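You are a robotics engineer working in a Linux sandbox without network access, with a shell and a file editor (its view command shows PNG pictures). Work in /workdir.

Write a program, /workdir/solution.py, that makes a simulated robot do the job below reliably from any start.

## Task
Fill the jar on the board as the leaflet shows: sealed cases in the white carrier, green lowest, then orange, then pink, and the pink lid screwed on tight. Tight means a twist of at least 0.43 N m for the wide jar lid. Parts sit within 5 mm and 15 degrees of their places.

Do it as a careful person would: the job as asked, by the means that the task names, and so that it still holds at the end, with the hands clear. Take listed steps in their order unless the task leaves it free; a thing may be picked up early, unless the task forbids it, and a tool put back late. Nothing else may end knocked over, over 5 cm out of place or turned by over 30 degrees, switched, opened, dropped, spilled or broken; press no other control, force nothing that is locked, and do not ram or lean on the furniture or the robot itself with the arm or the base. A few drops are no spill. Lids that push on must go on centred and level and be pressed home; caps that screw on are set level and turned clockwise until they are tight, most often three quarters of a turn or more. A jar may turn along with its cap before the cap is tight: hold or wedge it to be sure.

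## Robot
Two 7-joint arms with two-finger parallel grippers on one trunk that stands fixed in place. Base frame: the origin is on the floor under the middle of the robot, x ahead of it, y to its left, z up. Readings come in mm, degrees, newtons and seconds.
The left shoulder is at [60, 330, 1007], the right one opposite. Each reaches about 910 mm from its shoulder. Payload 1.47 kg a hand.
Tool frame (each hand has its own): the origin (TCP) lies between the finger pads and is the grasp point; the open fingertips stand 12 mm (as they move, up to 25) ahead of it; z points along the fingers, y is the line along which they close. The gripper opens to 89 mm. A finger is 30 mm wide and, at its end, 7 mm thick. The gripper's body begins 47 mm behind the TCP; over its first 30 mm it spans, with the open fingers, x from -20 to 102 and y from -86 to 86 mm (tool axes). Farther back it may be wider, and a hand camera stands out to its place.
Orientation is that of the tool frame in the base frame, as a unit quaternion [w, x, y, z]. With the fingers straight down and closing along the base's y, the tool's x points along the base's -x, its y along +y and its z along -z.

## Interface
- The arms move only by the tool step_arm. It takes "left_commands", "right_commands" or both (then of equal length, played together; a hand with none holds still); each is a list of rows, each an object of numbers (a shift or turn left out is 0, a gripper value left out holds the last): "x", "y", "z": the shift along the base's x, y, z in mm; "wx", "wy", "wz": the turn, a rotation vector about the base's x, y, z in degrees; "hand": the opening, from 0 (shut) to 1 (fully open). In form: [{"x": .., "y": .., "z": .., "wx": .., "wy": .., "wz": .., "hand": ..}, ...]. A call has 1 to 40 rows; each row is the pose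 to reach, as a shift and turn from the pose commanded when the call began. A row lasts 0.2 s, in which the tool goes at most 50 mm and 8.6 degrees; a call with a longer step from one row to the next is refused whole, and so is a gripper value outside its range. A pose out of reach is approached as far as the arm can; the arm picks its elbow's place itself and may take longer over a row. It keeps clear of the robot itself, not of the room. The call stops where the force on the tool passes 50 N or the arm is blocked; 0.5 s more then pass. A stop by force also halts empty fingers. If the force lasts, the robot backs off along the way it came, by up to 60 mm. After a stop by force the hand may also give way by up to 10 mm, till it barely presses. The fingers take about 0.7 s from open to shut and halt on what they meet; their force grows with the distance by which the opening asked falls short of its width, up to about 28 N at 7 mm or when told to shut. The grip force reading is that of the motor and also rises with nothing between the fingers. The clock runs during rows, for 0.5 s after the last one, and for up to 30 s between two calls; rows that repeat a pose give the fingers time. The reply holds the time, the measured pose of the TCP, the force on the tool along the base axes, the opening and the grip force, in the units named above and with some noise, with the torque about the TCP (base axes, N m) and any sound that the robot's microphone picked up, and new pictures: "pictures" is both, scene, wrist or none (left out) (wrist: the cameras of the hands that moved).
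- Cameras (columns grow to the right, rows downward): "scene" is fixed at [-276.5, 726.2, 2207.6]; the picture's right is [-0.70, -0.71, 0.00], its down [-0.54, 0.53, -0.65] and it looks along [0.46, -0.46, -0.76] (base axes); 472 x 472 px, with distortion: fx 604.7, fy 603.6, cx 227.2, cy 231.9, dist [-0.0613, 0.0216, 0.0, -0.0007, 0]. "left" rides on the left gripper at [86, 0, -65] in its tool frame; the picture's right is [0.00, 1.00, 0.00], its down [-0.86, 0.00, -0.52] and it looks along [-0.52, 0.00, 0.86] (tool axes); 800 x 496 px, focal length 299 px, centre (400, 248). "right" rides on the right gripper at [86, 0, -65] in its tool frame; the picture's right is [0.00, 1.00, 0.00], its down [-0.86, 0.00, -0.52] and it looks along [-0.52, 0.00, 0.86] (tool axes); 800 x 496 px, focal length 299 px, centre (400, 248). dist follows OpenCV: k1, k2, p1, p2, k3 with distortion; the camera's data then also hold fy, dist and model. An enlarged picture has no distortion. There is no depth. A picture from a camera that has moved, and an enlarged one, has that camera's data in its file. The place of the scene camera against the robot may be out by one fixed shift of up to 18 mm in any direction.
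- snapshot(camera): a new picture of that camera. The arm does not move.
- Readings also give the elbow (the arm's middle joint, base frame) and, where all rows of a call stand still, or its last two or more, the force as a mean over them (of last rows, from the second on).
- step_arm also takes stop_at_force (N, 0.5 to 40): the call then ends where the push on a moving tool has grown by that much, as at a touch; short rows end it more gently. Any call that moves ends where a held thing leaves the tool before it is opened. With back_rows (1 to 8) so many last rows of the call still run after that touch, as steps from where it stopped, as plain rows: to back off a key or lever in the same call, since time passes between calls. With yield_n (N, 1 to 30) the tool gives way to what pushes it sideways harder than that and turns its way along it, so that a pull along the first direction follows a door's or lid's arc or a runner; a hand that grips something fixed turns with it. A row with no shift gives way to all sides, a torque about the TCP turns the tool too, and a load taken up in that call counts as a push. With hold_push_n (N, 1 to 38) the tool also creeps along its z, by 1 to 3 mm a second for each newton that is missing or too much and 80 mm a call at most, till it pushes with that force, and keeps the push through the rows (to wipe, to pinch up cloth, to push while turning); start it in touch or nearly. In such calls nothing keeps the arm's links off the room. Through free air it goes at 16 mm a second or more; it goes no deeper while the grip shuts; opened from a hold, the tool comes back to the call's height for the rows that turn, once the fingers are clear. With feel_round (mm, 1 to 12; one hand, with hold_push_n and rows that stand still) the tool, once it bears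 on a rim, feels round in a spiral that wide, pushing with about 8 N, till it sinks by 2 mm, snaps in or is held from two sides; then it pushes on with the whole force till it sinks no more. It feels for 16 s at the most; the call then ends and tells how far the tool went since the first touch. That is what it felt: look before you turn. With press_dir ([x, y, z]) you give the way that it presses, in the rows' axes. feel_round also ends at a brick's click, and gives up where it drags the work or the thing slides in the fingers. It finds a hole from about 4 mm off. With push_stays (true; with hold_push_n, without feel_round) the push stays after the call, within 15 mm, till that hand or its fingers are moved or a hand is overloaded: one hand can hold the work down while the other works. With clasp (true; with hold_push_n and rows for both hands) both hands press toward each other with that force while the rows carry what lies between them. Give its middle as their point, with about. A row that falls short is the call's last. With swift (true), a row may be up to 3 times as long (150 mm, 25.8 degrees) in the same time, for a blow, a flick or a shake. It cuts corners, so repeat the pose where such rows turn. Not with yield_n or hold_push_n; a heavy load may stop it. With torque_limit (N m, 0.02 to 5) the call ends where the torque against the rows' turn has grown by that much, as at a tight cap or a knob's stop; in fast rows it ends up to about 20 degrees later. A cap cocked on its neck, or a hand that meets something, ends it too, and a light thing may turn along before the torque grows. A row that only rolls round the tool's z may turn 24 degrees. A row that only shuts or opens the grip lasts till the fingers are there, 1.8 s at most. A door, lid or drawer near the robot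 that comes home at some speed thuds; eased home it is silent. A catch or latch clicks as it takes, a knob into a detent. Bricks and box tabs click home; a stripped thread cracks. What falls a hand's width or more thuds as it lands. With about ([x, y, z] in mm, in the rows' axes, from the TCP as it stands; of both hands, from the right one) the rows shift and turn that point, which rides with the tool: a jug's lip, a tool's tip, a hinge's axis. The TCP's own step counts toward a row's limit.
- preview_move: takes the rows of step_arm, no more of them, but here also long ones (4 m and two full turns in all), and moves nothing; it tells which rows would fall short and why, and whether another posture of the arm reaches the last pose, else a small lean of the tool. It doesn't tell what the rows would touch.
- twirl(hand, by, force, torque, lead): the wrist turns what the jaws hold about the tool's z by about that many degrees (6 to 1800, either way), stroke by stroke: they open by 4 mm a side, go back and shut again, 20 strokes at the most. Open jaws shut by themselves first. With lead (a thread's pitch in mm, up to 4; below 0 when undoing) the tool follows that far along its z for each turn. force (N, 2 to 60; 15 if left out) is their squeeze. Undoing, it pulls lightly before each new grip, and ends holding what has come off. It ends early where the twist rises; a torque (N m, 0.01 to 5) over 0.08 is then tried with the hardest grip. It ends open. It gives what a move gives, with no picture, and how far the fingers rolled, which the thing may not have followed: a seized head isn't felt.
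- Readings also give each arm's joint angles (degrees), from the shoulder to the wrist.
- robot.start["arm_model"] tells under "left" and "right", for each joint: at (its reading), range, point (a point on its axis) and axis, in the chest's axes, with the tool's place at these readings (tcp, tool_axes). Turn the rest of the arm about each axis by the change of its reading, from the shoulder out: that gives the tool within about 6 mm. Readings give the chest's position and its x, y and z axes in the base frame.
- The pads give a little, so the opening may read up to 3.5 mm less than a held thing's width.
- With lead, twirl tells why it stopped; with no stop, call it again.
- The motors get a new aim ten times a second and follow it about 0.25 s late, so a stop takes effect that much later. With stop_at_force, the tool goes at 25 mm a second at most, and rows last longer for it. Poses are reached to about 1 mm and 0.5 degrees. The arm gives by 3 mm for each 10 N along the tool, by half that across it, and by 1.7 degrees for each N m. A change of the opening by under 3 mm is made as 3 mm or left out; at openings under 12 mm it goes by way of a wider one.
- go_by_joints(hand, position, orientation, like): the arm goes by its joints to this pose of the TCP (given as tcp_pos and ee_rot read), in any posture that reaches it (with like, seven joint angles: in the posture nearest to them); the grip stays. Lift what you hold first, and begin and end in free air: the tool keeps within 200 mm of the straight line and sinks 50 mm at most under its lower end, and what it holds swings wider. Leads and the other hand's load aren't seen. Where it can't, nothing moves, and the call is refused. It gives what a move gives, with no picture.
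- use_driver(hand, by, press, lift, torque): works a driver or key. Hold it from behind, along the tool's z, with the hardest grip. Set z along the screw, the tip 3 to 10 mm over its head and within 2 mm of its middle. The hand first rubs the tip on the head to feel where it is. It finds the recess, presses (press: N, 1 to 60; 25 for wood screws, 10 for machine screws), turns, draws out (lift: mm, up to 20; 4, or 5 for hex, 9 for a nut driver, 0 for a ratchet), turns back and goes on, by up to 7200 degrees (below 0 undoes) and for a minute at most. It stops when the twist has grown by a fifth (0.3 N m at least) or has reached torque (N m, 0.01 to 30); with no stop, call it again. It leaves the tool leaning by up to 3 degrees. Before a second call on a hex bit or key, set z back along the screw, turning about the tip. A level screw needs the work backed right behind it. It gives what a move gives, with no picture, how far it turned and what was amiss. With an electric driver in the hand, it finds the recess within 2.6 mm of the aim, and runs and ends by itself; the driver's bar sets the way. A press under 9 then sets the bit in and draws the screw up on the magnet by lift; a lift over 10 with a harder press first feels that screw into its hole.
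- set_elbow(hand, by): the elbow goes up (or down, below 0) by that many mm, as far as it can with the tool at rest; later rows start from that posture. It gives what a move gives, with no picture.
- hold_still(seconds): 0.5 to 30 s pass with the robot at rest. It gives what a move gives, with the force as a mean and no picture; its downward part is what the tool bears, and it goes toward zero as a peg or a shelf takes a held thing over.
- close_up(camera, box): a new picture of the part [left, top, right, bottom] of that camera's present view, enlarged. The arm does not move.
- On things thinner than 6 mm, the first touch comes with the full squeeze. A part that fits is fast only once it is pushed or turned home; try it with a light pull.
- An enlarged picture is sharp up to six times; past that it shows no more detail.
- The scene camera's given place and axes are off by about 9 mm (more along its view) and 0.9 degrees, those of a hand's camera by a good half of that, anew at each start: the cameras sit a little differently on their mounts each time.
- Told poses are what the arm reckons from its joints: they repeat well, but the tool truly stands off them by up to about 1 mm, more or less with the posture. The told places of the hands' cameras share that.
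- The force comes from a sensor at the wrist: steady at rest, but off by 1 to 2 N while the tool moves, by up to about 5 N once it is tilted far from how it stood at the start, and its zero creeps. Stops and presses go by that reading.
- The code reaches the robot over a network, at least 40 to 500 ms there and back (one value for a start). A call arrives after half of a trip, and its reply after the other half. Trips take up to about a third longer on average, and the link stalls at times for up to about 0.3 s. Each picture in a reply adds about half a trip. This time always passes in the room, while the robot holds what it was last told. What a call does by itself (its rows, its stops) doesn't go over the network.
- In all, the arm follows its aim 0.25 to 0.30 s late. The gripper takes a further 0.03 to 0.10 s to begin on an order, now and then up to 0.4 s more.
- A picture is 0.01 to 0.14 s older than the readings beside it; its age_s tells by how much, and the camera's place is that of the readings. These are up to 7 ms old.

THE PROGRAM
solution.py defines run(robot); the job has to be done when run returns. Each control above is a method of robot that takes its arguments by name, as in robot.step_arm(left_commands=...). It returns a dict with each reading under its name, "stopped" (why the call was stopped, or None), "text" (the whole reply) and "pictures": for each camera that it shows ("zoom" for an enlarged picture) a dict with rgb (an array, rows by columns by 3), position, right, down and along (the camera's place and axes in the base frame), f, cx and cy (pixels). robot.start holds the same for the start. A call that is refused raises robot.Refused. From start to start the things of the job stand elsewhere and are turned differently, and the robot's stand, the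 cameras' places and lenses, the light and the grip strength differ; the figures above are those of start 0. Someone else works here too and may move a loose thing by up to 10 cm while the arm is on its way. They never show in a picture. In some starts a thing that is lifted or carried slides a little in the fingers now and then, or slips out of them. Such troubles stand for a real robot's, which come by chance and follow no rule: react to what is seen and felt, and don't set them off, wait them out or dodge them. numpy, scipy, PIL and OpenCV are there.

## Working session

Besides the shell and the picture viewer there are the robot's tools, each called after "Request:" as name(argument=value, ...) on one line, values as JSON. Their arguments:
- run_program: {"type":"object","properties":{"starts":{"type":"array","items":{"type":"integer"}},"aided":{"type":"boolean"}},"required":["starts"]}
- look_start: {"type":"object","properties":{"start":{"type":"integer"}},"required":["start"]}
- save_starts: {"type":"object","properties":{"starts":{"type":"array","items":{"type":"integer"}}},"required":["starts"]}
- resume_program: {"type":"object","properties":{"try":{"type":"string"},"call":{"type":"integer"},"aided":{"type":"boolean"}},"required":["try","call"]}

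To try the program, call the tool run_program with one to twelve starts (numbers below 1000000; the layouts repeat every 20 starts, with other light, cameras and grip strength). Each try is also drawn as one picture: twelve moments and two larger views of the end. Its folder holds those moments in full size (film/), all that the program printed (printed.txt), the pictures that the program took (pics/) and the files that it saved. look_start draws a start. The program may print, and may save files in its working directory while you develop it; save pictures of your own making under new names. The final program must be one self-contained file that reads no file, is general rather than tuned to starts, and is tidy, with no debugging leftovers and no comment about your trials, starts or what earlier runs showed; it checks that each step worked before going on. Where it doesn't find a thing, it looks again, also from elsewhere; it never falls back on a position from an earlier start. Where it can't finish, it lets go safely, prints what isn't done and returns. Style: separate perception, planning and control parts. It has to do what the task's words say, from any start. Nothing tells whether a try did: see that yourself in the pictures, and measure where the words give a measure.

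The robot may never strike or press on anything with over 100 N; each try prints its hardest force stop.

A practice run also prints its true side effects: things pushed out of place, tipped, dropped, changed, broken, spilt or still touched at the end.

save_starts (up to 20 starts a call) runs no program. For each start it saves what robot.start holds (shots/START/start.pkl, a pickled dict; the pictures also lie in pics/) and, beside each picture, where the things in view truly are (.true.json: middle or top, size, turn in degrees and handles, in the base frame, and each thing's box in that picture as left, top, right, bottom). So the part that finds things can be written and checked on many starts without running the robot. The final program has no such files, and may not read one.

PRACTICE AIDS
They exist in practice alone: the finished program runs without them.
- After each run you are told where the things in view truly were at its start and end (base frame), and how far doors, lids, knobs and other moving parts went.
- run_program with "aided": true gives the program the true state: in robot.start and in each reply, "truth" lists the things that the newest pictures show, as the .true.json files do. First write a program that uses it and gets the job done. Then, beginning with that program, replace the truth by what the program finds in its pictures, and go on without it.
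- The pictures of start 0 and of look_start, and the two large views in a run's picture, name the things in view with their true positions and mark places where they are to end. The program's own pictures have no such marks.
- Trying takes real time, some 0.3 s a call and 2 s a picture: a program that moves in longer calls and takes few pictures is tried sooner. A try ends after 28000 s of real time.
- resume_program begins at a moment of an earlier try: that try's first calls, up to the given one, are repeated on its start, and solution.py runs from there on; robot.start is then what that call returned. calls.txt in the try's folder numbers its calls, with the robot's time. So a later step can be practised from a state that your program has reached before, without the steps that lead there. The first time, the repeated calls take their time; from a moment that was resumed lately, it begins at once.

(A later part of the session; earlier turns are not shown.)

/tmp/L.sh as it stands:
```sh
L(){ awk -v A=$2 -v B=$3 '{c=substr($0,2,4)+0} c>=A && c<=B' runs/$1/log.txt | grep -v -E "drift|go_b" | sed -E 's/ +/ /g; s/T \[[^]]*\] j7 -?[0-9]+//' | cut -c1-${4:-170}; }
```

Request:
run_program(starts=[672,673,674,675,676,677,678,679,680,681,682,683])

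```text
start 672: the program ran to its end; ended at 444 s after 230 calls; force stops 0; side effects: none; picture: runs/031_start672/film.png
truly, at the start (base frame, mm): case carrier middle [355.0, 10.0, 805.0], turned -60.0 degrees; sealed case middle [544.0, 156.0, 770.0], turned -139.0 degrees; sealed case middle [354.0, 121.0, 770.0], turned -118.0 degrees; sealed case middle [449.0, -278.0, 767.0], turned -106.0 degrees; sealed case middle [458.0, 181.0, 770.0], turned -156.0 degrees; sealed case middle [427.0, 270.0, 770.0], turned 140.0 degrees; sealed case middle [282.0, -129.0, 766.0], turned 147.0 degrees; sealed case middle [314.0, 255.0, 770.0], turned 53.0 degrees; sealed case middle [419.0, 123.0, 770.0], turned 79.0 degrees; sealed case middle [558.0, 220.0, 770.0], turned -25.0 degrees; wide jar lid middle [485.0, -175.0, 782.0], turned -90.0 degrees; jar lid middle [655.0, -48.0, 859.0], turned -160.0 degrees; wide jar middle [487.0, 10.0, 810.0], turned -90.0 degrees; case lid middle [603.0, 342.0, 769.0], turned to -0.0 degrees (shut 0.0, open 170.0); jar leaflet middle [670.0, -325.0, 883.0], turned -90.0 degrees; jar board middle [427.0, 10.0, 759.0], turned -90.0 degrees
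truly, at the end (base frame, mm): case carrier middle [488.0, 10.0, 809.0], turned 62.0 degrees; sealed case middle [504.0, -13.0, 778.0], turned 26.0 degrees; sealed case middle [501.0, 33.0, 778.0], turned 146.0 degrees; sealed case middle [462.0, 7.0, 778.0], turned -87.0 degrees; sealed case middle [501.0, 33.0, 796.0], turned 152.0 degrees; sealed case middle [502.0, -13.0, 796.0], turned 29.0 degrees; sealed case middle [462.0, 7.0, 796.0], turned -85.0 degrees; sealed case middle [502.0, 34.0, 813.0], turned 154.0 degrees; sealed case middle [504.0, -13.0, 813.0], turned 31.0 degrees; sealed case middle [463.0, 10.0, 813.0], turned -88.0 degrees; wide jar lid middle [487.0, 10.0, 867.0], turned -23.0 degrees
truly, parts that move: case lid turns from 0 (shut) to 170 (open) degrees: -0 at the start, -0 to -0 on the way, -0 at the end; case lid turns from 0 (shut) to 170 (open) degrees: -0 at the start, -0 to -0 on the way, -0 at the end; case lid turns from 0 (shut) to 170 (open) degrees: -0 at the start, -0 to -0 on the way, -0 at the end; case lid turns from 0 (shut) to 170 (open) degrees: -0 at the start, -0 to -0 on the way, -0 at the end
[230] Done: the jar is filled and its lid is tight.
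calls 230 robot s 443.4 real s 1160

start 673: the program ran to its end; ended at 443 s after 228 calls; force stops 0; side effects: none; picture: runs/031_start673/film.png
truly, at the start (base frame, mm): case carrier middle [405.0, -40.0, 805.0], turned -60.0 degrees; sealed case middle [474.0, 94.0, 770.0], turned -28.0 degrees; sealed case middle [507.0, 239.0, 770.0], turned 164.0 degrees; sealed case middle [419.0, -294.0, 770.0], turned 132.0 degrees; sealed case middle [331.0, 121.0, 766.0], turned 55.0 degrees; sealed case middle [558.0, 169.0, 770.0], turned -53.0 degrees; sealed case middle [428.0, -150.0, 770.0], turned 32.0 degrees; sealed case middle [487.0, 161.0, 770.0], turned -52.0 degrees; sealed case middle [365.0, -158.0, 770.0], turned 155.0 degrees; sealed case middle [351.0, 251.0, 765.0], turned 180.0 degrees; wide jar lid middle [531.0, -263.0, 782.0], turned -2.0 degrees; wide jar middle [537.0, -40.0, 810.0], turned -90.0 degrees; jar board middle [477.0, -40.0, 759.0], turned -90.0 degrees; case lid middle [653.0, 292.0, 769.0], turned to -0.0 degrees (shut 0.0, open 170.0); spare case middle [653.0, 292.0, 759.0], turned -96.0 degrees; jar lid middle [705.0, -98.0, 859.0], turned -160.0 degrees
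truly, at the end (base frame, mm): case carrier middle [537.0, -41.0, 809.0], turned -63.0 degrees; sealed case middle [553.0, -18.0, 778.0], turned 150.0 degrees; sealed case middle [509.0, -39.0, 778.0], turned -91.0 degrees; sealed case middle [548.0, -18.0, 796.0], turned 147.0 degrees; sealed case middle [551.0, -63.0, 796.0], turned 28.0 degrees; sealed case middle [509.0, -38.0, 796.0], turned -91.0 degrees; sealed case middle [551.0, -17.0, 813.0], turned 146.0 degrees; sealed case middle [509.0, -39.0, 813.0], turned -93.0 degrees; sealed case middle [549.0, -66.0, 813.0], turned 27.0 degrees; wide jar lid middle [537.0, -40.0, 867.0], turned 69.0 degrees
truly, parts that move: case lid turns from 0 (shut) to 170 (open) degrees: -0 at the start, -0 to -0 on the way, -0 at the end; case lid turns from 0 (shut) to 170 (open) degrees: -0 at the start, -0 to -0 on the way, -0 at the end; case lid turns from 0 (shut) to 170 (open) degrees: -0 at the start, -0 to -0 on the way, -0 at the end; case lid turns from 0 (shut) to 170 (open) degrees: -0 at the start, -0 to -0 on the way, -0 at the end
[138] Trouble: the pink case is no longer where it was seen.
[228] Done: the jar is filled and its lid is tight.
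calls 228 robot s 443.3 real s 1174

start 674: the program ran to its end; ended at 485 s after 261 calls; force stops 0; side effects: none; picture: runs/031_start674/film.png
truly, at the start (base frame, mm): case carrier middle [305.0, 60.0, 805.0], turned -60.0 degrees; sealed case middle [359.0, 245.0, 770.0], turned -53.0 degrees; sealed case middle [233.0, 313.0, 767.0], turned -37.0 degrees; sealed case middle [244.0, -159.0, 770.0], turned -103.0 degrees; sealed case middle [267.0, 239.0, 770.0], turned -120.0 degrees; sealed case middle [462.0, 194.0, 770.0], turned 177.0 degrees; sealed case middle [349.0, -233.0, 765.0], turned 63.0 degrees; sealed case middle [331.0, 332.0, 770.0], turned 22.0 degrees; sealed case middle [302.0, -50.0, 770.0], turned -98.0 degrees; sealed case middle [524.0, 260.0, 766.0], turned -24.0 degrees; wide jar lid middle [435.0, -125.0, 782.0], turned -90.0 degrees; jar lid middle [605.0, 2.0, 859.0], turned -160.0 degrees; jar leaflet middle [620.0, -275.0, 883.0], turned -90.0 degrees; wide jar middle [437.0, 60.0, 810.0], turned -90.0 degrees; knobbed jar middle [605.0, 2.0, 800.0], turned -160.0 degrees; jar board middle [377.0, 60.0, 759.0], turned -90.0 degrees
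truly, at the end (base frame, mm): case carrier middle [436.0, 60.0, 809.0], turned -61.0 degrees; sealed case middle [408.0, 62.0, 778.0], turned -93.0 degrees; sealed case middle [451.0, 84.0, 778.0], turned 145.0 degrees; sealed case middle [448.0, 37.0, 778.0], turned 26.0 degrees; sealed case middle [449.0, 35.0, 796.0], turned 32.0 degrees; sealed case middle [410.0, 59.0, 796.0], turned -92.0 degrees; sealed case middle [450.0, 84.0, 796.0], turned 151.0 degrees; sealed case middle [449.0, 36.0, 813.0], turned 29.0 degrees; sealed case middle [409.0, 62.0, 813.0], turned -90.0 degrees; sealed case middle [450.0, 83.0, 813.0], turned 149.0 degrees; wide jar lid middle [437.0, 60.0, 867.0], turned -21.0 degrees
truly, parts that move: case lid turns from 0 (shut) to 170 (open) degrees: -0 at the start, -0 to -0 on the way, -0 at the end; case lid turns from 0 (shut) to 170 (open) degrees: -0 at the start, -0 to -0 on the way, -0 at the end; case lid turns from 0 (shut) to 170 (open) degrees: -0 at the start, -0 to -0 on the way, -0 at the end; case lid turns from 0 (shut) to 170 (open) degrees: -0 at the start, -0 to -0 on the way, -0 at the end
[261] Done: the jar is filled and its lid is tight.
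calls 261 robot s 484.7 real s 1261

start 675: the program ran to its end; ended at 589 s after 288 calls; force stops 0; side effects: none; picture: runs/031_start675/film.png
truly, at the start (base frame, mm): case carrier middle [505.0, 10.0, 805.0], turned -60.0 degrees; sealed case middle [657.0, 286.0, 770.0], turned -116.0 degrees; sealed case middle [461.0, 187.0, 770.0], turned -95.0 degrees; sealed case middle [530.0, -122.0, 770.0], turned -144.0 degrees; sealed case middle [708.0, 220.0, 770.0], turned 144.0 degrees; sealed case middle [594.0, -105.0, 770.0], turned 132.0 degrees; sealed case middle [431.0, -230.0, 766.0], turned -113.0 degrees; sealed case middle [724.0, 135.0, 765.0], turned 13.0 degrees; sealed case middle [691.0, -129.0, 770.0], turned -98.0 degrees; sealed case middle [572.0, 190.0, 770.0], turned -175.0 degrees; wide jar lid middle [625.0, -261.0, 782.0], turned -118.0 degrees; jar board middle [577.0, 10.0, 759.0], turned -90.0 degrees; wide jar middle [637.0, 10.0, 810.0], turned -90.0 degrees
truly, at the end (base frame, mm): case carrier middle [639.0, 9.0, 809.0], turned -59.0 degrees; sealed case middle [653.0, 32.0, 778.0], turned 153.0 degrees; sealed case middle [652.0, -16.0, 778.0], turned 28.0 degrees; sealed case middle [609.0, 9.0, 778.0], turned -85.0 degrees; sealed case middle [613.0, 9.0, 796.0], turned -90.0 degrees; sealed case middle [654.0, 33.0, 796.0], turned 154.0 degrees; sealed case middle [653.0, -15.0, 796.0], turned 39.0 degrees; sealed case middle [652.0, 32.0, 813.0], turned 151.0 degrees; sealed case middle [653.0, -16.0, 813.0], turned 31.0 degrees; sealed case middle [612.0, 7.0, 813.0], turned -89.0 degrees; wide jar lid middle [637.0, 10.0, 867.0], turned -22.0 degrees
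truly, parts that move: case lid turns from 0 (shut) to 170 (open) degrees: -0 at the start, -0 to -0 on the way, -0 at the end; case lid turns from 0 (shut) to 170 (open) degrees: -0 at the start, -0 to -0 on the way, -0 at the end; case lid turns from 0 (shut) to 170 (open) degrees: -0 at the start, -0 to -0 on the way, -0 at the end; case lid turns from 0 (shut) to 170 (open) degrees: -0 at the start, -0 to -0 on the way, -0 at the end
[46] Trouble: the green case is not seen in its bay.
[288] Done: the jar is filled and its lid is tight.
calls 288 robot s 588.6 real s 1538

start 676: the program ran to its end; ended at 414 s after 230 calls; force stops 0; side effects: none; picture: runs/031_start676/film.png
truly, at the start (base frame, mm): case carrier middle [279.0, -37.0, 805.0], turned 20.0 degrees; sealed case middle [480.0, 253.0, 765.0], turned 0.0 degrees; sealed case middle [231.0, 87.0, 766.0], turned 132.0 degrees; sealed case middle [381.0, -166.0, 770.0], turned -74.0 degrees; sealed case middle [482.0, 147.0, 770.0], turned 170.0 degrees; sealed case middle [461.0, 60.0, 770.0], turned -170.0 degrees; sealed case middle [307.0, -300.0, 770.0], turned -152.0 degrees; sealed case middle [376.0, 90.0, 770.0], turned -167.0 degrees; sealed case middle [387.0, 188.0, 770.0], turned 44.0 degrees; sealed case middle [296.0, 212.0, 770.0], turned 153.0 degrees; wide jar lid middle [433.0, -289.0, 782.0], turned -164.0 degrees; jar leaflet middle [620.0, -375.0, 883.0], turned -90.0 degrees; jar lid middle [605.0, -98.0, 859.0], turned -160.0 degrees; case lid middle [553.0, 292.0, 769.0], turned to -0.0 degrees (shut 0.0, open 170.0); wide jar middle [437.0, -40.0, 810.0], turned -90.0 degrees; spare case middle [553.0, 292.0, 759.0], turned -96.0 degrees
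truly, at the end (base frame, mm): case carrier middle [437.0, -40.0, 809.0], turned 61.0 degrees; sealed case middle [450.0, -63.0, 778.0], turned 31.0 degrees; sealed case middle [451.0, -15.0, 778.0], turned 144.0 degrees; sealed case middle [411.0, -43.0, 778.0], turned -83.0 degrees; sealed case middle [409.0, -41.0, 796.0], turned -84.0 degrees; sealed case middle [450.0, -63.0, 796.0], turned 35.0 degrees; sealed case middle [410.0, -43.0, 813.0], turned -86.0 degrees; wide jar lid middle [437.0, -40.0, 867.0], turned -66.0 degrees
truly, parts that move: case lid turns from 0 (shut) to 170 (open) degrees: -0 at the start, -0 to -0 on the way, -0 at the end; case lid turns from 0 (shut) to 170 (open) degrees: -0 at the start, -0 to -0 on the way, -0 at the end; case lid turns from 0 (shut) to 170 (open) degrees: -0 at the start, -0 to -0 on the way, -0 at the end; case lid turns from 0 (shut) to 170 (open) degrees: -0 at the start, -0 to -0 on the way, -0 at the end
[17] Trouble: the carrier is no longer where it was seen.
[230] Done: the jar is filled and its lid is tight.
calls 230 robot s 414.1 real s 1062

start 677: the program ran to its end; ended at 522 s after 277 calls; force stops 0; side effects: none; picture: runs/031_start677/film.png
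truly, at the start (base frame, mm): case carrier middle [355.0, 60.0, 805.0], turned -60.0 degrees; sealed case middle [523.0, 310.0, 770.0], turned -72.0 degrees; sealed case middle [373.0, 220.0, 770.0], turned 78.0 degrees; sealed case middle [491.0, -76.0, 770.0], turned 90.0 degrees; sealed case middle [560.0, 248.0, 770.0], turned -96.0 degrees; sealed case middle [438.0, 202.0, 770.0], turned 30.0 degrees; sealed case middle [280.0, -120.0, 765.0], turned -167.0 degrees; sealed case middle [379.0, 279.0, 770.0], turned -62.0 degrees; sealed case middle [314.0, -62.0, 770.0], turned 75.0 degrees; sealed case middle [453.0, 298.0, 770.0], turned 128.0 degrees; wide jar lid middle [475.0, -233.0, 780.0], turned 135.0 degrees; jar leaflet middle [670.0, -275.0, 883.0], turned -90.0 degrees; jar lid middle [655.0, 2.0, 859.0], turned -160.0 degrees; wide jar middle [487.0, 60.0, 810.0], turned -90.0 degrees; jar board middle [427.0, 60.0, 759.0], turned -90.0 degrees; knobbed jar middle [655.0, 2.0, 800.0], turned -160.0 degrees
truly, at the end (base frame, mm): case carrier middle [487.0, 59.0, 809.0], turned 62.0 degrees; sealed case middle [501.0, 36.0, 778.0], turned 32.0 degrees; sealed case middle [501.0, 83.0, 778.0], turned 155.0 degrees; sealed case middle [461.0, 58.0, 778.0], turned -86.0 degrees; sealed case middle [500.0, 81.0, 796.0], turned 153.0 degrees; sealed case middle [503.0, 38.0, 796.0], turned 26.0 degrees; sealed case middle [457.0, 57.0, 796.0], turned -89.0 degrees; sealed case middle [458.0, 57.0, 813.0], turned -88.0 degrees; sealed case middle [501.0, 34.0, 813.0], turned 37.0 degrees; sealed case middle [499.0, 83.0, 813.0], turned 152.0 degrees; wide jar lid middle [487.0, 60.0, 867.0], turned -96.0 degrees
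truly, parts that move: case lid turns from 0 (shut) to 170 (open) degrees: -0 at the start, -0 to -0 on the way, -0 at the end; case lid turns from 0 (shut) to 170 (open) degrees: -0 at the start, -0 to -0 on the way, -0 at the end; case lid turns from 0 (shut) to 170 (open) degrees: -0 at the start, -0 to -0 on the way, -0 at the end; case lid turns from 0 (shut) to 170 (open) degrees: -0 at the start, -0 to -0 on the way, -0 at the end
[41] Trouble: the green case slipped out of the fingers.
[92] Trouble: the green case is no longer where it was seen.
[277] Done: the jar is filled and its lid is tight.
calls 277 robot s 522.4 real s 1318

start 678: the program ran to its end; ended at 932 s after 450 calls; force stops 0; side effects: none; picture: runs/031_start678/film.png
truly, at the start (base frame, mm): case carrier middle [355.0, 60.0, 805.0], turned -60.0 degrees; sealed case middle [485.0, 319.0, 770.0], turned 122.0 degrees; sealed case middle [575.0, 236.0, 765.0], turned 19.0 degrees; sealed case middle [282.0, -72.0, 766.0], turned 25.0 degrees; sealed case middle [455.0, 185.0, 770.0], turned 126.0 degrees; sealed case middle [296.0, 275.0, 770.0], turned 15.0 degrees; sealed case middle [303.0, -213.0, 770.0], turned 133.0 degrees; sealed case middle [331.0, 350.0, 766.0], turned 33.0 degrees; sealed case middle [391.0, 240.0, 770.0], turned 59.0 degrees; sealed case middle [420.0, 336.0, 770.0], turned 162.0 degrees; wide jar lid middle [456.0, -163.0, 782.0], turned 162.0 degrees; wide jar middle [487.0, 60.0, 810.0], turned -90.0 degrees; jar board middle [427.0, 60.0, 759.0], turned -90.0 degrees; jar lid middle [655.0, 2.0, 859.0], turned -160.0 degrees; case lid middle [603.0, 392.0, 769.0], turned to -0.0 degrees (shut 0.0, open 170.0); spare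 case middle [603.0, 392.0, 759.0], turned -96.0 degrees
truly, at the end (base frame, mm): case carrier middle [489.0, 60.0, 809.0], turned -178.0 degrees; sealed case middle [504.0, 36.0, 778.0], turned 30.0 degrees; sealed case middle [504.0, 82.0, 778.0], turned 148.0 degrees; sealed case middle [459.0, 59.0, 778.0], turned -87.0 degrees; sealed case middle [503.0, 38.0, 796.0], turned 33.0 degrees; sealed case middle [503.0, 85.0, 796.0], turned 150.0 degrees; sealed case middle [460.0, 59.0, 796.0], turned -88.0 degrees; sealed case middle [505.0, 37.0, 813.0], turned 33.0 degrees; sealed case middle [503.0, 85.0, 813.0], turned 153.0 degrees; sealed case middle [464.0, 60.0, 813.0], turned -88.0 degrees; wide jar lid middle [487.0, 60.0, 867.0], turned -128.0 degrees
truly, parts that move: case lid turns from 0 (shut) to 170 (open) degrees: -0 at the start, -0 to -0 on the way, -0 at the end; case lid turns from 0 (shut) to 170 (open) degrees: -0 at the start, -0 to -0 on the way, -0 at the end; case lid turns from 0 (shut) to 170 (open) degrees: -0 at the start, -0 to -0 on the way, -0 at the end; case lid turns from 0 (shut) to 170 (open) degrees: -0 at the start, -0 to -0 on the way, -0 at the end
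[42] Trouble: the green case slipped out of the fingers.
[196] Trouble: the green case slipped out of the fingers.
[396] Trouble: the pink case slipped out of the fingers.
[450] Done: the jar is filled and its lid is tight.
calls 450 robot s 932.3 real s 2382

start 679: the program ran to its end; ended at 534 s after 303 calls; force stops 0; side effects: none; picture: runs/031_start679/film.png
truly, at the start (base frame, mm): case carrier middle [305.0, -90.0, 805.0], turned -60.0 degrees; sealed case middle [461.0, 21.0, 770.0], turned 119.0 degrees; sealed case middle [315.0, 82.0, 770.0], turned 84.0 degrees; sealed case middle [309.0, -211.0, 770.0], turned -82.0 degrees; sealed case middle [308.0, 156.0, 770.0], turned 136.0 degrees; sealed case middle [393.0, 27.0, 770.0], turned -45.0 degrees; sealed case middle [478.0, -228.0, 770.0], turned 12.0 degrees; sealed case middle [387.0, 162.0, 770.0], turned 123.0 degrees; sealed case middle [231.0, -201.0, 765.0], turned 90.0 degrees; sealed case middle [230.0, 123.0, 765.0], turned -3.0 degrees; wide jar lid middle [427.0, -357.0, 782.0], turned -10.0 degrees; wide jar middle [437.0, -90.0, 810.0], turned -90.0 degrees; jar lid middle [605.0, -148.0, 859.0], turned -160.0 degrees; jar board middle [377.0, -90.0, 759.0], turned -90.0 degrees; knobbed jar middle [605.0, -148.0, 800.0], turned -160.0 degrees; case lid middle [553.0, 242.0, 769.0], turned to -0.0 degrees (shut 0.0, open 170.0)
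truly, at the end (base frame, mm): case carrier middle [436.0, -89.0, 809.0], turned 179.0 degrees; sealed case middle [449.0, -114.0, 778.0], turned 27.0 degrees; sealed case middle [409.0, -89.0, 778.0], turned -94.0 degrees; sealed case middle [451.0, -67.0, 778.0], turned 150.0 degrees; sealed case middle [447.0, -112.0, 796.0], turned 32.0 degrees; sealed case middle [408.0, -87.0, 796.0], turned -93.0 degrees; sealed case middle [449.0, -66.0, 796.0], turned 148.0 degrees; sealed case middle [449.0, -65.0, 813.0], turned 148.0 degrees; sealed case middle [448.0, -113.0, 813.0], turned 28.0 degrees; sealed case middle [408.0, -87.0, 813.0], turned -92.0 degrees; wide jar lid middle [437.0, -90.0, 867.0], turned 90.0 degrees
truly, parts that move: case lid turns from 0 (shut) to 170 (open) degrees: -0 at the start, -0 to -0 on the way, -0 at the end; case lid turns from 0 (shut) to 170 (open) degrees: -0 at the start, -0 to -0 on the way, -0 at the end; case lid turns from 0 (shut) to 170 (open) degrees: -0 at the start, -0 to -0 on the way, -0 at the end; case lid turns from 0 (shut) to 170 (open) degrees: -0 at the start, -0 to -0 on the way, -0 at the end
[103] Trouble: the orange case is no longer where it was seen.
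[303] Done: the jar is filled and its lid is tight.
calls 303 robot s 533.7 real s 1434

start 680: the program ran to its end; ended at 376 s after 207 calls; force stops 0; side effects: none; picture: runs/031_start680/film.png
truly, at the start (base frame, mm): case carrier middle [484.0, -2.0, 805.0], turned -87.0 degrees; sealed case middle [603.0, 265.0, 770.0], turned -7.0 degrees; sealed case middle [663.0, 281.0, 770.0], turned 120.0 degrees; sealed case middle [518.0, -104.0, 770.0], turned 33.0 degrees; sealed case middle [705.0, 121.0, 770.0], turned -103.0 degrees; sealed case middle [637.0, 127.0, 770.0], turned -7.0 degrees; sealed case middle [449.0, -244.0, 770.0], turned 116.0 degrees; sealed case middle [575.0, 147.0, 770.0], turned -35.0 degrees; sealed case middle [443.0, -156.0, 770.0], turned -166.0 degrees; sealed case middle [460.0, 271.0, 770.0], turned 12.0 degrees; wide jar lid middle [627.0, -230.0, 782.0], turned 69.0 degrees; jar board middle [577.0, 10.0, 759.0], turned -90.0 degrees
truly, at the end (base frame, mm): case carrier middle [638.0, 10.0, 809.0], turned 179.0 degrees; sealed case middle [612.0, 11.0, 778.0], turned -93.0 degrees; sealed case middle [652.0, 35.0, 778.0], turned 144.0 degrees; sealed case middle [610.0, 10.0, 796.0], turned -91.0 degrees; sealed case middle [654.0, 35.0, 796.0], turned 149.0 degrees; sealed case middle [654.0, 35.0, 813.0], turned 149.0 degrees; sealed case middle [613.0, 12.0, 813.0], turned -91.0 degrees; sealed case middle [653.0, -14.0, 813.0], turned 29.0 degrees; wide jar lid middle [637.0, 10.0, 867.0], turned 140.0 degrees
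truly, parts that move: case lid turns from 0 (shut) to 170 (open) degrees: -0 at the start, -0 to -0 on the way, -0 at the end; case lid turns from 0 (shut) to 170 (open) degrees: -0 at the start, -0 to -0 on the way, -0 at the end; case lid turns from 0 (shut) to 170 (open) degrees: -0 at the start, -0 to -0 on the way, -0 at the end; case lid turns from 0 (shut) to 170 (open) degrees: -0 at the start, -0 to -0 on the way, -0 at the end
[207] Done: the jar is filled and its lid is tight.
calls 207 robot s 376.1 real s 943

start 681: the program ran to its end; ended at 438 s after 252 calls; force stops 0; side effects: none; picture: runs/031_start681/film.png
truly, at the start (base frame, mm): case carrier middle [455.0, -40.0, 805.0], turned -60.0 degrees; sealed case middle [536.0, 83.0, 770.0], turned -18.0 degrees; sealed case middle [678.0, 139.0, 764.0], turned 89.0 degrees; sealed case middle [484.0, -239.0, 770.0], turned -163.0 degrees; sealed case middle [603.0, 219.0, 770.0], turned -123.0 degrees; sealed case middle [445.0, 198.0, 770.0], turned -145.0 degrees; sealed case middle [384.0, -243.0, 767.0], turned -71.0 degrees; sealed case middle [509.0, 191.0, 770.0], turned 110.0 degrees; sealed case middle [472.0, -169.0, 770.0], turned -30.0 degrees; sealed case middle [650.0, 57.0, 770.0], turned 81.0 degrees; wide jar lid middle [585.0, -225.0, 782.0], turned -90.0 degrees; jar board middle [527.0, -40.0, 759.0], turned -90.0 degrees; wide jar middle [587.0, -40.0, 810.0], turned -90.0 degrees; jar lid middle [755.0, -98.0, 859.0], turned -160.0 degrees; case lid middle [703.0, 292.0, 769.0], turned to -0.0 degrees (shut 0.0, open 170.0); spare case middle [703.0, 292.0, 759.0], turned -96.0 degrees
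truly, at the end (base frame, mm): case carrier middle [588.0, -42.0, 809.0], turned 59.0 degrees; sealed case middle [603.0, -18.0, 778.0], turned 148.0 degrees; sealed case middle [562.0, -41.0, 778.0], turned -91.0 degrees; sealed case middle [601.0, -67.0, 778.0], turned 20.0 degrees; sealed case middle [602.0, -68.0, 796.0], turned 35.0 degrees; sealed case middle [563.0, -44.0, 796.0], turned -92.0 degrees; sealed case middle [605.0, -20.0, 796.0], turned 158.0 degrees; sealed case middle [603.0, -18.0, 813.0], turned 148.0 degrees; sealed case middle [601.0, -66.0, 813.0], turned 30.0 degrees; sealed case middle [563.0, -43.0, 813.0], turned -90.0 degrees; wide jar lid middle [587.0, -40.0, 867.0], turned 10.0 degrees
truly, parts that move: case lid turns from 0 (shut) to 170 (open) degrees: -0 at the start, -0 to -0 on the way, -0 at the end; case lid turns from 0 (shut) to 170 (open) degrees: -0 at the start, -0 to -0 on the way, -0 at the end; case lid turns from 0 (shut) to 170 (open) degrees: -0 at the start, -0 to -0 on the way, -0 at the end; case lid turns from 0 (shut) to 170 (open) degrees: -0 at the start, -0 to -0 on the way, -0 at the end
[252] Done: the jar is filled and its lid is tight.
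calls 252 robot s 437.6 real s 1140

start 682: the program ran to its end; ended at 415 s after 238 calls; force stops 0; side effects: none; picture: runs/031_start682/film.png
truly, at the start (base frame, mm): case carrier middle [305.0, -40.0, 805.0], turned -60.0 degrees; sealed case middle [483.0, 63.0, 770.0], turned -178.0 degrees; sealed case middle [413.0, 238.0, 770.0], turned 17.0 degrees; sealed case middle [302.0, -174.0, 770.0], turned -80.0 degrees; sealed case middle [305.0, 120.0, 770.0], turned 88.0 degrees; sealed case middle [404.0, -151.0, 770.0], turned -37.0 degrees; sealed case middle [250.0, -270.0, 770.0], turned 55.0 degrees; sealed case middle [521.0, 141.0, 767.0], turned -69.0 degrees; sealed case middle [390.0, 74.0, 770.0], turned -93.0 degrees; sealed case middle [244.0, 232.0, 770.0], turned -176.0 degrees; wide jar lid middle [407.0, -303.0, 782.0], turned -87.0 degrees; jar lid middle [605.0, -98.0, 859.0], turned -160.0 degrees; jar leaflet middle [620.0, -375.0, 883.0], turned -90.0 degrees; wide jar middle [437.0, -40.0, 810.0], turned -90.0 degrees; jar board middle [377.0, -40.0, 759.0], turned -90.0 degrees; knobbed jar middle [605.0, -98.0, 800.0], turned -160.0 degrees
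truly, at the end (base frame, mm): case carrier middle [439.0, -40.0, 809.0], turned 60.0 degrees; sealed case middle [453.0, -66.0, 778.0], turned 26.0 degrees; sealed case middle [411.0, -40.0, 778.0], turned -89.0 degrees; sealed case middle [453.0, -18.0, 778.0], turned 153.0 degrees; sealed case middle [454.0, -18.0, 796.0], turned 154.0 degrees; sealed case middle [452.0, -65.0, 796.0], turned 24.0 degrees; sealed case middle [412.0, -42.0, 796.0], turned -87.0 degrees; sealed case middle [452.0, -65.0, 813.0], turned 31.0 degrees; sealed case middle [414.0, -41.0, 813.0], turned -90.0 degrees; sealed case middle [454.0, -18.0, 813.0], turned 152.0 degrees; wide jar lid middle [437.0, -40.0, 867.0], turned 12.0 degrees
truly, parts that move: case lid turns from 0 (shut) to 170 (open) degrees: -0 at the start, -0 to -0 on the way, -0 at the end; case lid turns from 0 (shut) to 170 (open) degrees: -0 at the start, -0 to -0 on the way, -0 at the end; case lid turns from 0 (shut) to 170 (open) degrees: -0 at the start, -0 to -0 on the way, -0 at the end; case lid turns from 0 (shut) to 170 (open) degrees: -0 at the start, -0 to -0 on the way, -0 at the end
[238] Done: the jar is filled and its lid is tight.
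calls 238 robot s 415.0 real s 1053

start 683: the program ran to its end; ended at 380 s after 219 calls; force stops 0; side effects: none; picture: runs/031_start683/film.png
truly, at the start (base frame, mm): case carrier middle [312.0, 87.0, 805.0], turned 89.0 degrees; sealed case middle [501.0, 232.0, 770.0], turned 52.0 degrees; sealed case middle [425.0, 241.0, 770.0], turned -141.0 degrees; sealed case middle [276.0, -55.0, 765.0], turned -79.0 degrees; sealed case middle [413.0, 172.0, 770.0], turned 108.0 degrees; sealed case middle [384.0, -14.0, 770.0], turned -46.0 degrees; sealed case middle [421.0, -88.0, 770.0], turned -178.0 degrees; sealed case middle [478.0, 353.0, 765.0], turned 109.0 degrees; sealed case middle [487.0, -94.0, 770.0], turned 163.0 degrees; sealed case middle [284.0, 194.0, 767.0], turned 125.0 degrees; wide jar lid middle [455.0, -231.0, 780.0], turned 97.0 degrees; wide jar middle [487.0, 60.0, 810.0], turned -90.0 degrees; jar board middle [427.0, 60.0, 759.0], turned -90.0 degrees; jar lid middle [655.0, 2.0, 859.0], turned -160.0 degrees; jar leaflet middle [670.0, -275.0, 883.0], turned -90.0 degrees; knobbed jar middle [655.0, 2.0, 800.0], turned -160.0 degrees
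truly, at the end (base frame, mm): case carrier middle [488.0, 59.0, 809.0], turned 62.0 degrees; sealed case middle [501.0, 82.0, 778.0], turned 152.0 degrees; sealed case middle [460.0, 56.0, 778.0], turned -81.0 degrees; sealed case middle [502.0, 36.0, 778.0], turned 35.0 degrees; sealed case middle [500.0, 84.0, 796.0], turned 150.0 degrees; sealed case middle [460.0, 59.0, 796.0], turned -90.0 degrees; sealed case middle [500.0, 35.0, 796.0], turned 34.0 degrees; sealed case middle [462.0, 60.0, 813.0], turned -89.0 degrees; sealed case middle [503.0, 35.0, 813.0], turned 32.0 degrees; sealed case middle [501.0, 82.0, 813.0], turned 152.0 degrees; wide jar lid middle [487.0, 60.0, 867.0], turned 166.0 degrees
truly, parts that move: case lid turns from 0 (shut) to 170 (open) degrees: -0 at the start, -0 to -0 on the way, -0 at the end; case lid turns from 0 (shut) to 170 (open) degrees: -0 at the start, -0 to -0 on the way, -0 at the end; case lid turns from 0 (shut) to 170 (open) degrees: -0 at the start, -0 to -0 on the way, -0 at the end; case lid turns from 0 (shut) to 170 (open) degrees: -0 at the start, -0 to -0 on the way, -0 at the end
[219] Done: the jar is filled and its lid is tight.
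calls 219 robot s 380.0 real s 1020
```

```bash
cd /workdir; cp -r src /tmp/src_031; ls runs/031_start676 runs/031_start676/film; . /tmp/L.sh; L 031_start676 195 230 170
```

```text
runs/031_start676:
calls.txt
ck
film
film.png
log.txt
pics
printed.txt
replies.pkl
solution.py

runs/031_start676/film:
00_0s.png
01_33s.png
02_70s.png
03_92s.png
04_113s.png
05_134s.png
06_168s.png
07_206s.png
08_247s.png
09_290s.png
10_364s.png
11_414s.png
[196 335.9] r step [437.6 -39.8 973.6] err [ 0.6 -0.3 0.2 -0.1 0.2 -0.1] open 34.1 F [-0.3, 0.1, -0.4]  
[197 335.9] find_carrier_in_jar sup 0.65 [-2.3 1.6 3.9] yaw -179.1 tilt 0.0
[197 335.9] find_lid_on_jar sup 0.28 [-8.5 -3.6 87. ] yaw 0.0 tilt 8.5
[197 335.9] BAYS 9 p0: 0° 0.9 -0.9 z-0.0 t0 s0.78 l0.69 | p1: 0° -0.2 0.0 z0.1 t1 s0.82 l0.68 | p2: -0° -0.6 -0.1 z-0.0 t0 s0.79 l0.68
[197 335.9] fit_jar sup 0.60 [436.4 -39.3 760. ] yaw -0.2 tilt 0.0
[197 335.9] CARRIER [ 1.7 -1.4 0.3] yaw 1.0 tilt 0.0 off
[197 335.9] ===== centre_carrier
[199 345.8] fit ['carrier'] sup 0.66 [434.7 -38. 764. ] yaw -179.1 tilt 0.0 moved [ 0.1 -0.1 -0.3 0. -0. 0.2]
[200 347.2] r step [434.9 -38.1 891.1] err [ 0.2 -0.1 0.2 0. 0. 0. ] open 34.1 F [-0.2, 0.2, 0.0]  
[201 348.8] r hold [434.8 -38. 891.3] err [ 0.1 -0. 0.4 0. -0.1 0. ] open 34.1 F [-0.1, 0.2, 0.0]  
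[202 349.7] r step [434.3 -37.9 878.9] err [-0.4 0.1 -0. 0. 0. 0. ] open 34.1 F [-0.1, 0.3, 0.0]  
[203 351.1] r step touch [435.1 -38.1 861.3] err [ 0.4 -0.1 0.4 0. 0. 0. ] open 34.1 F [-0.3, -0.1, -0.3]  
[204 352.4] r step [435.1 -38.1 861.4] err [ 0.4 -0.1 0.5 0. 0. 0. ] open 15.6 F [-0.2, 0.1, 0.1]  
[205 353.4] r step [436.1 -38.9 864.8] err [-0.3 0.4 -0.1 0. -0. 0.1] open 15.6 F [-0.4, 0.1, -1.3]  
[206 354.4] r step touch [436.7 -39. 861.3] err [ 0.3 0.3 1.9 -0.1 -0.1 0.1] open 15.6 F [-0.8, -0.6, 2.5]  
[207 355.5] r step [436.5 -39.3 859.9] err [ 0.1 -0. 0.5 -0.1 -0.1 0.1] open 34.1 F [-0.2, 0.4, -0.1]  
[208 356.9] r step [436. -39.3 925.5] err [-0.4 -0. 0.5 -0.1 -0.1 0.1] open 34.1 F [-0.2, 0.2, -0.1]  
[210 363.9] find_carrier_in_jar sup 0.65 [-0.1 0.6 4. ] yaw 179.8 tilt 0.0
[210 363.9] find_lid_on_jar sup 0.26 [-7.3 -2.3 87. ] yaw 0.0 tilt 7.5
[210 363.9] BAYS 9 p0: 0° 0.9 -0.8 z-0.0 t0 s0.79 l0.68 | p1: 0° -0.2 -0.2 z0.1 t1 s0.82 l0.68 | p2: -0° -0.7 -0.3 z-0.0 t0 s0.79 l0.68
[210 363.9] fit_jar sup 0.61 [436.5 -39.2 759.7] yaw -0.3 tilt 0.0
[210 363.9] CARRIER [ 0.2 -0.5 0.3] yaw -0.1 tilt 0.0 
[210 363.9] ===== close_jar
[210 363.9] plan knob_move 0.1s ('right', 'lid', '[ 430.4 -288.2 760.4] yaw -0.0 tilt 0.0', 'grip', 'w 28 slant 0 tip [ 0. 0. 25.]', 'bay', None, 'goal', '[436.5 -39.2 84
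[212 376.2] r step [ 430.2 -288.2 925.8] err [-0.2 0. 0.3 0.2 -0. 0.1] open 46.1 F [-0.3, 0.1, -0.2]  
[213 376.2] spot lid sup 0.62 [ 432. -288.7 759.2] yaw 0.0 tilt 0.6 rested [ 431.8 -288.7 759.7] 
[213 376.2] fit ['lid'] sup 0.62 [ 432. -288.7 759.2] yaw 0.4 tilt 0.6 moved [ 1.6 -0.5 -1.2 -0.4 0.4 0.4]
[213 376.2] plan knob_move 0.1s ('right', 'lid', '[ 431.8 -288.7 759.7] yaw 0.0 tilt 0.0', 'grip', 'w 28 slant 0 tip [ 0. 0. 25.]', 'bay', None, 'goal', '[436.5 -39.2 848
[214 378.1] r step [ 431.5 -288.9 839.2] err [-0.3 -0.2 -0.3 0.1 0.1 0.1] open 46.1 F [-0.4, 0.4, 0.0]  
[215 378.1] fit ['lid'] sup 0.71 [ 431.9 -288.5 759.2] yaw -0.1 tilt 0.2 moved [ 0.1 0.2 -0.5 -0.2 0.1 -0.1]
[216 379.2] r step [ 431.8 -288.8 826.7] err [-0.1 -0.3 -0.4 0.1 -0. 0.1] open 46.1 F [-0.2, 0.1, -0.1]  
[217 380.6] r step touch [ 432.2 -289. 809.1] err [ 0.3 -0.5 0. 0.1 -0. 0.1] open 46.1 F [-0.2, 0.2, 0.0]  
[218 381.6] r step [ 432.2 -289. 809. ] err [ 0.3 -0.5 -0.1 0.2 -0. 0.1] open 27.6 F [-0.3, 0.0, 0.0]  
[219 383.5] r step [ 431.4 -288.8 926. ] err [-0.4 -0.1 0.5 0.1 -0. 0.1] open 27.6 F [-0.2, 0.3, -0.6]  
[221 385.1] find_held sup 0.46 [ 0.8 -0.1 49.5] yaw 0.6 tilt 179.9
[221 385.1] fit_jar sup 0.42 [436.5 -40.5 759.9] yaw -0.2 tilt 0.0
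[222 386.3] r step [437.1 -41.1 912.8] err [-0.1 -0.5 0.3 -0.2 -0.1 -0.1] open 27.6 F [-0.3, 0.5, -0.6]  
[223 388.0] r step touch [437.2 -40. 897.9] err [ 0. 0.6 7.6 -0. -0.2 -0.1] open 27.6 F [-0.2, 0.2, -0.3]  stopped in row 5 (right hand): the force on the tool changed by
[224 389.0] r step [437.2 -39.9 897.9] err [0. 0.1 0. 0. 0. 0. ] open 46.3 F [-0.3, 0.2, 0.0]  
[225 389.0] find_lid_on_jar sup 0.52 [ 0.4 0.7 88. ] yaw -0.0 tilt 0.4
[226 406.9] r twir [437.1 -41. 894.8] err [0. 0. 0. 0. 0. 0.] open 41.3 F [-0.2, 0.2, -0.2]  the twist at the wrist rose to the torque asked for fingers rolled: 236.0; st
[227 407.8] r step [437.1 -41. 894.8] err [0. 0. 0. 0. 0. 0.] open 46.3 F [0.0, 0.3, -0.5]  
[228 407.8] find_lid_on_jar sup 0.63 [ 0.6 0.1 84.6] yaw 0.0 tilt 0.2
[229 409.1] r step [436.5 -41.3 925. ] err [-0.7 -0.3 0.1 0. 0. 0. ] open 46.3 F [-0.3, 0.2, -0.3]  
[229 409.1] ===== leave
[230 414.1] PRINT Done: the jar is filled and its lid is tight.
```

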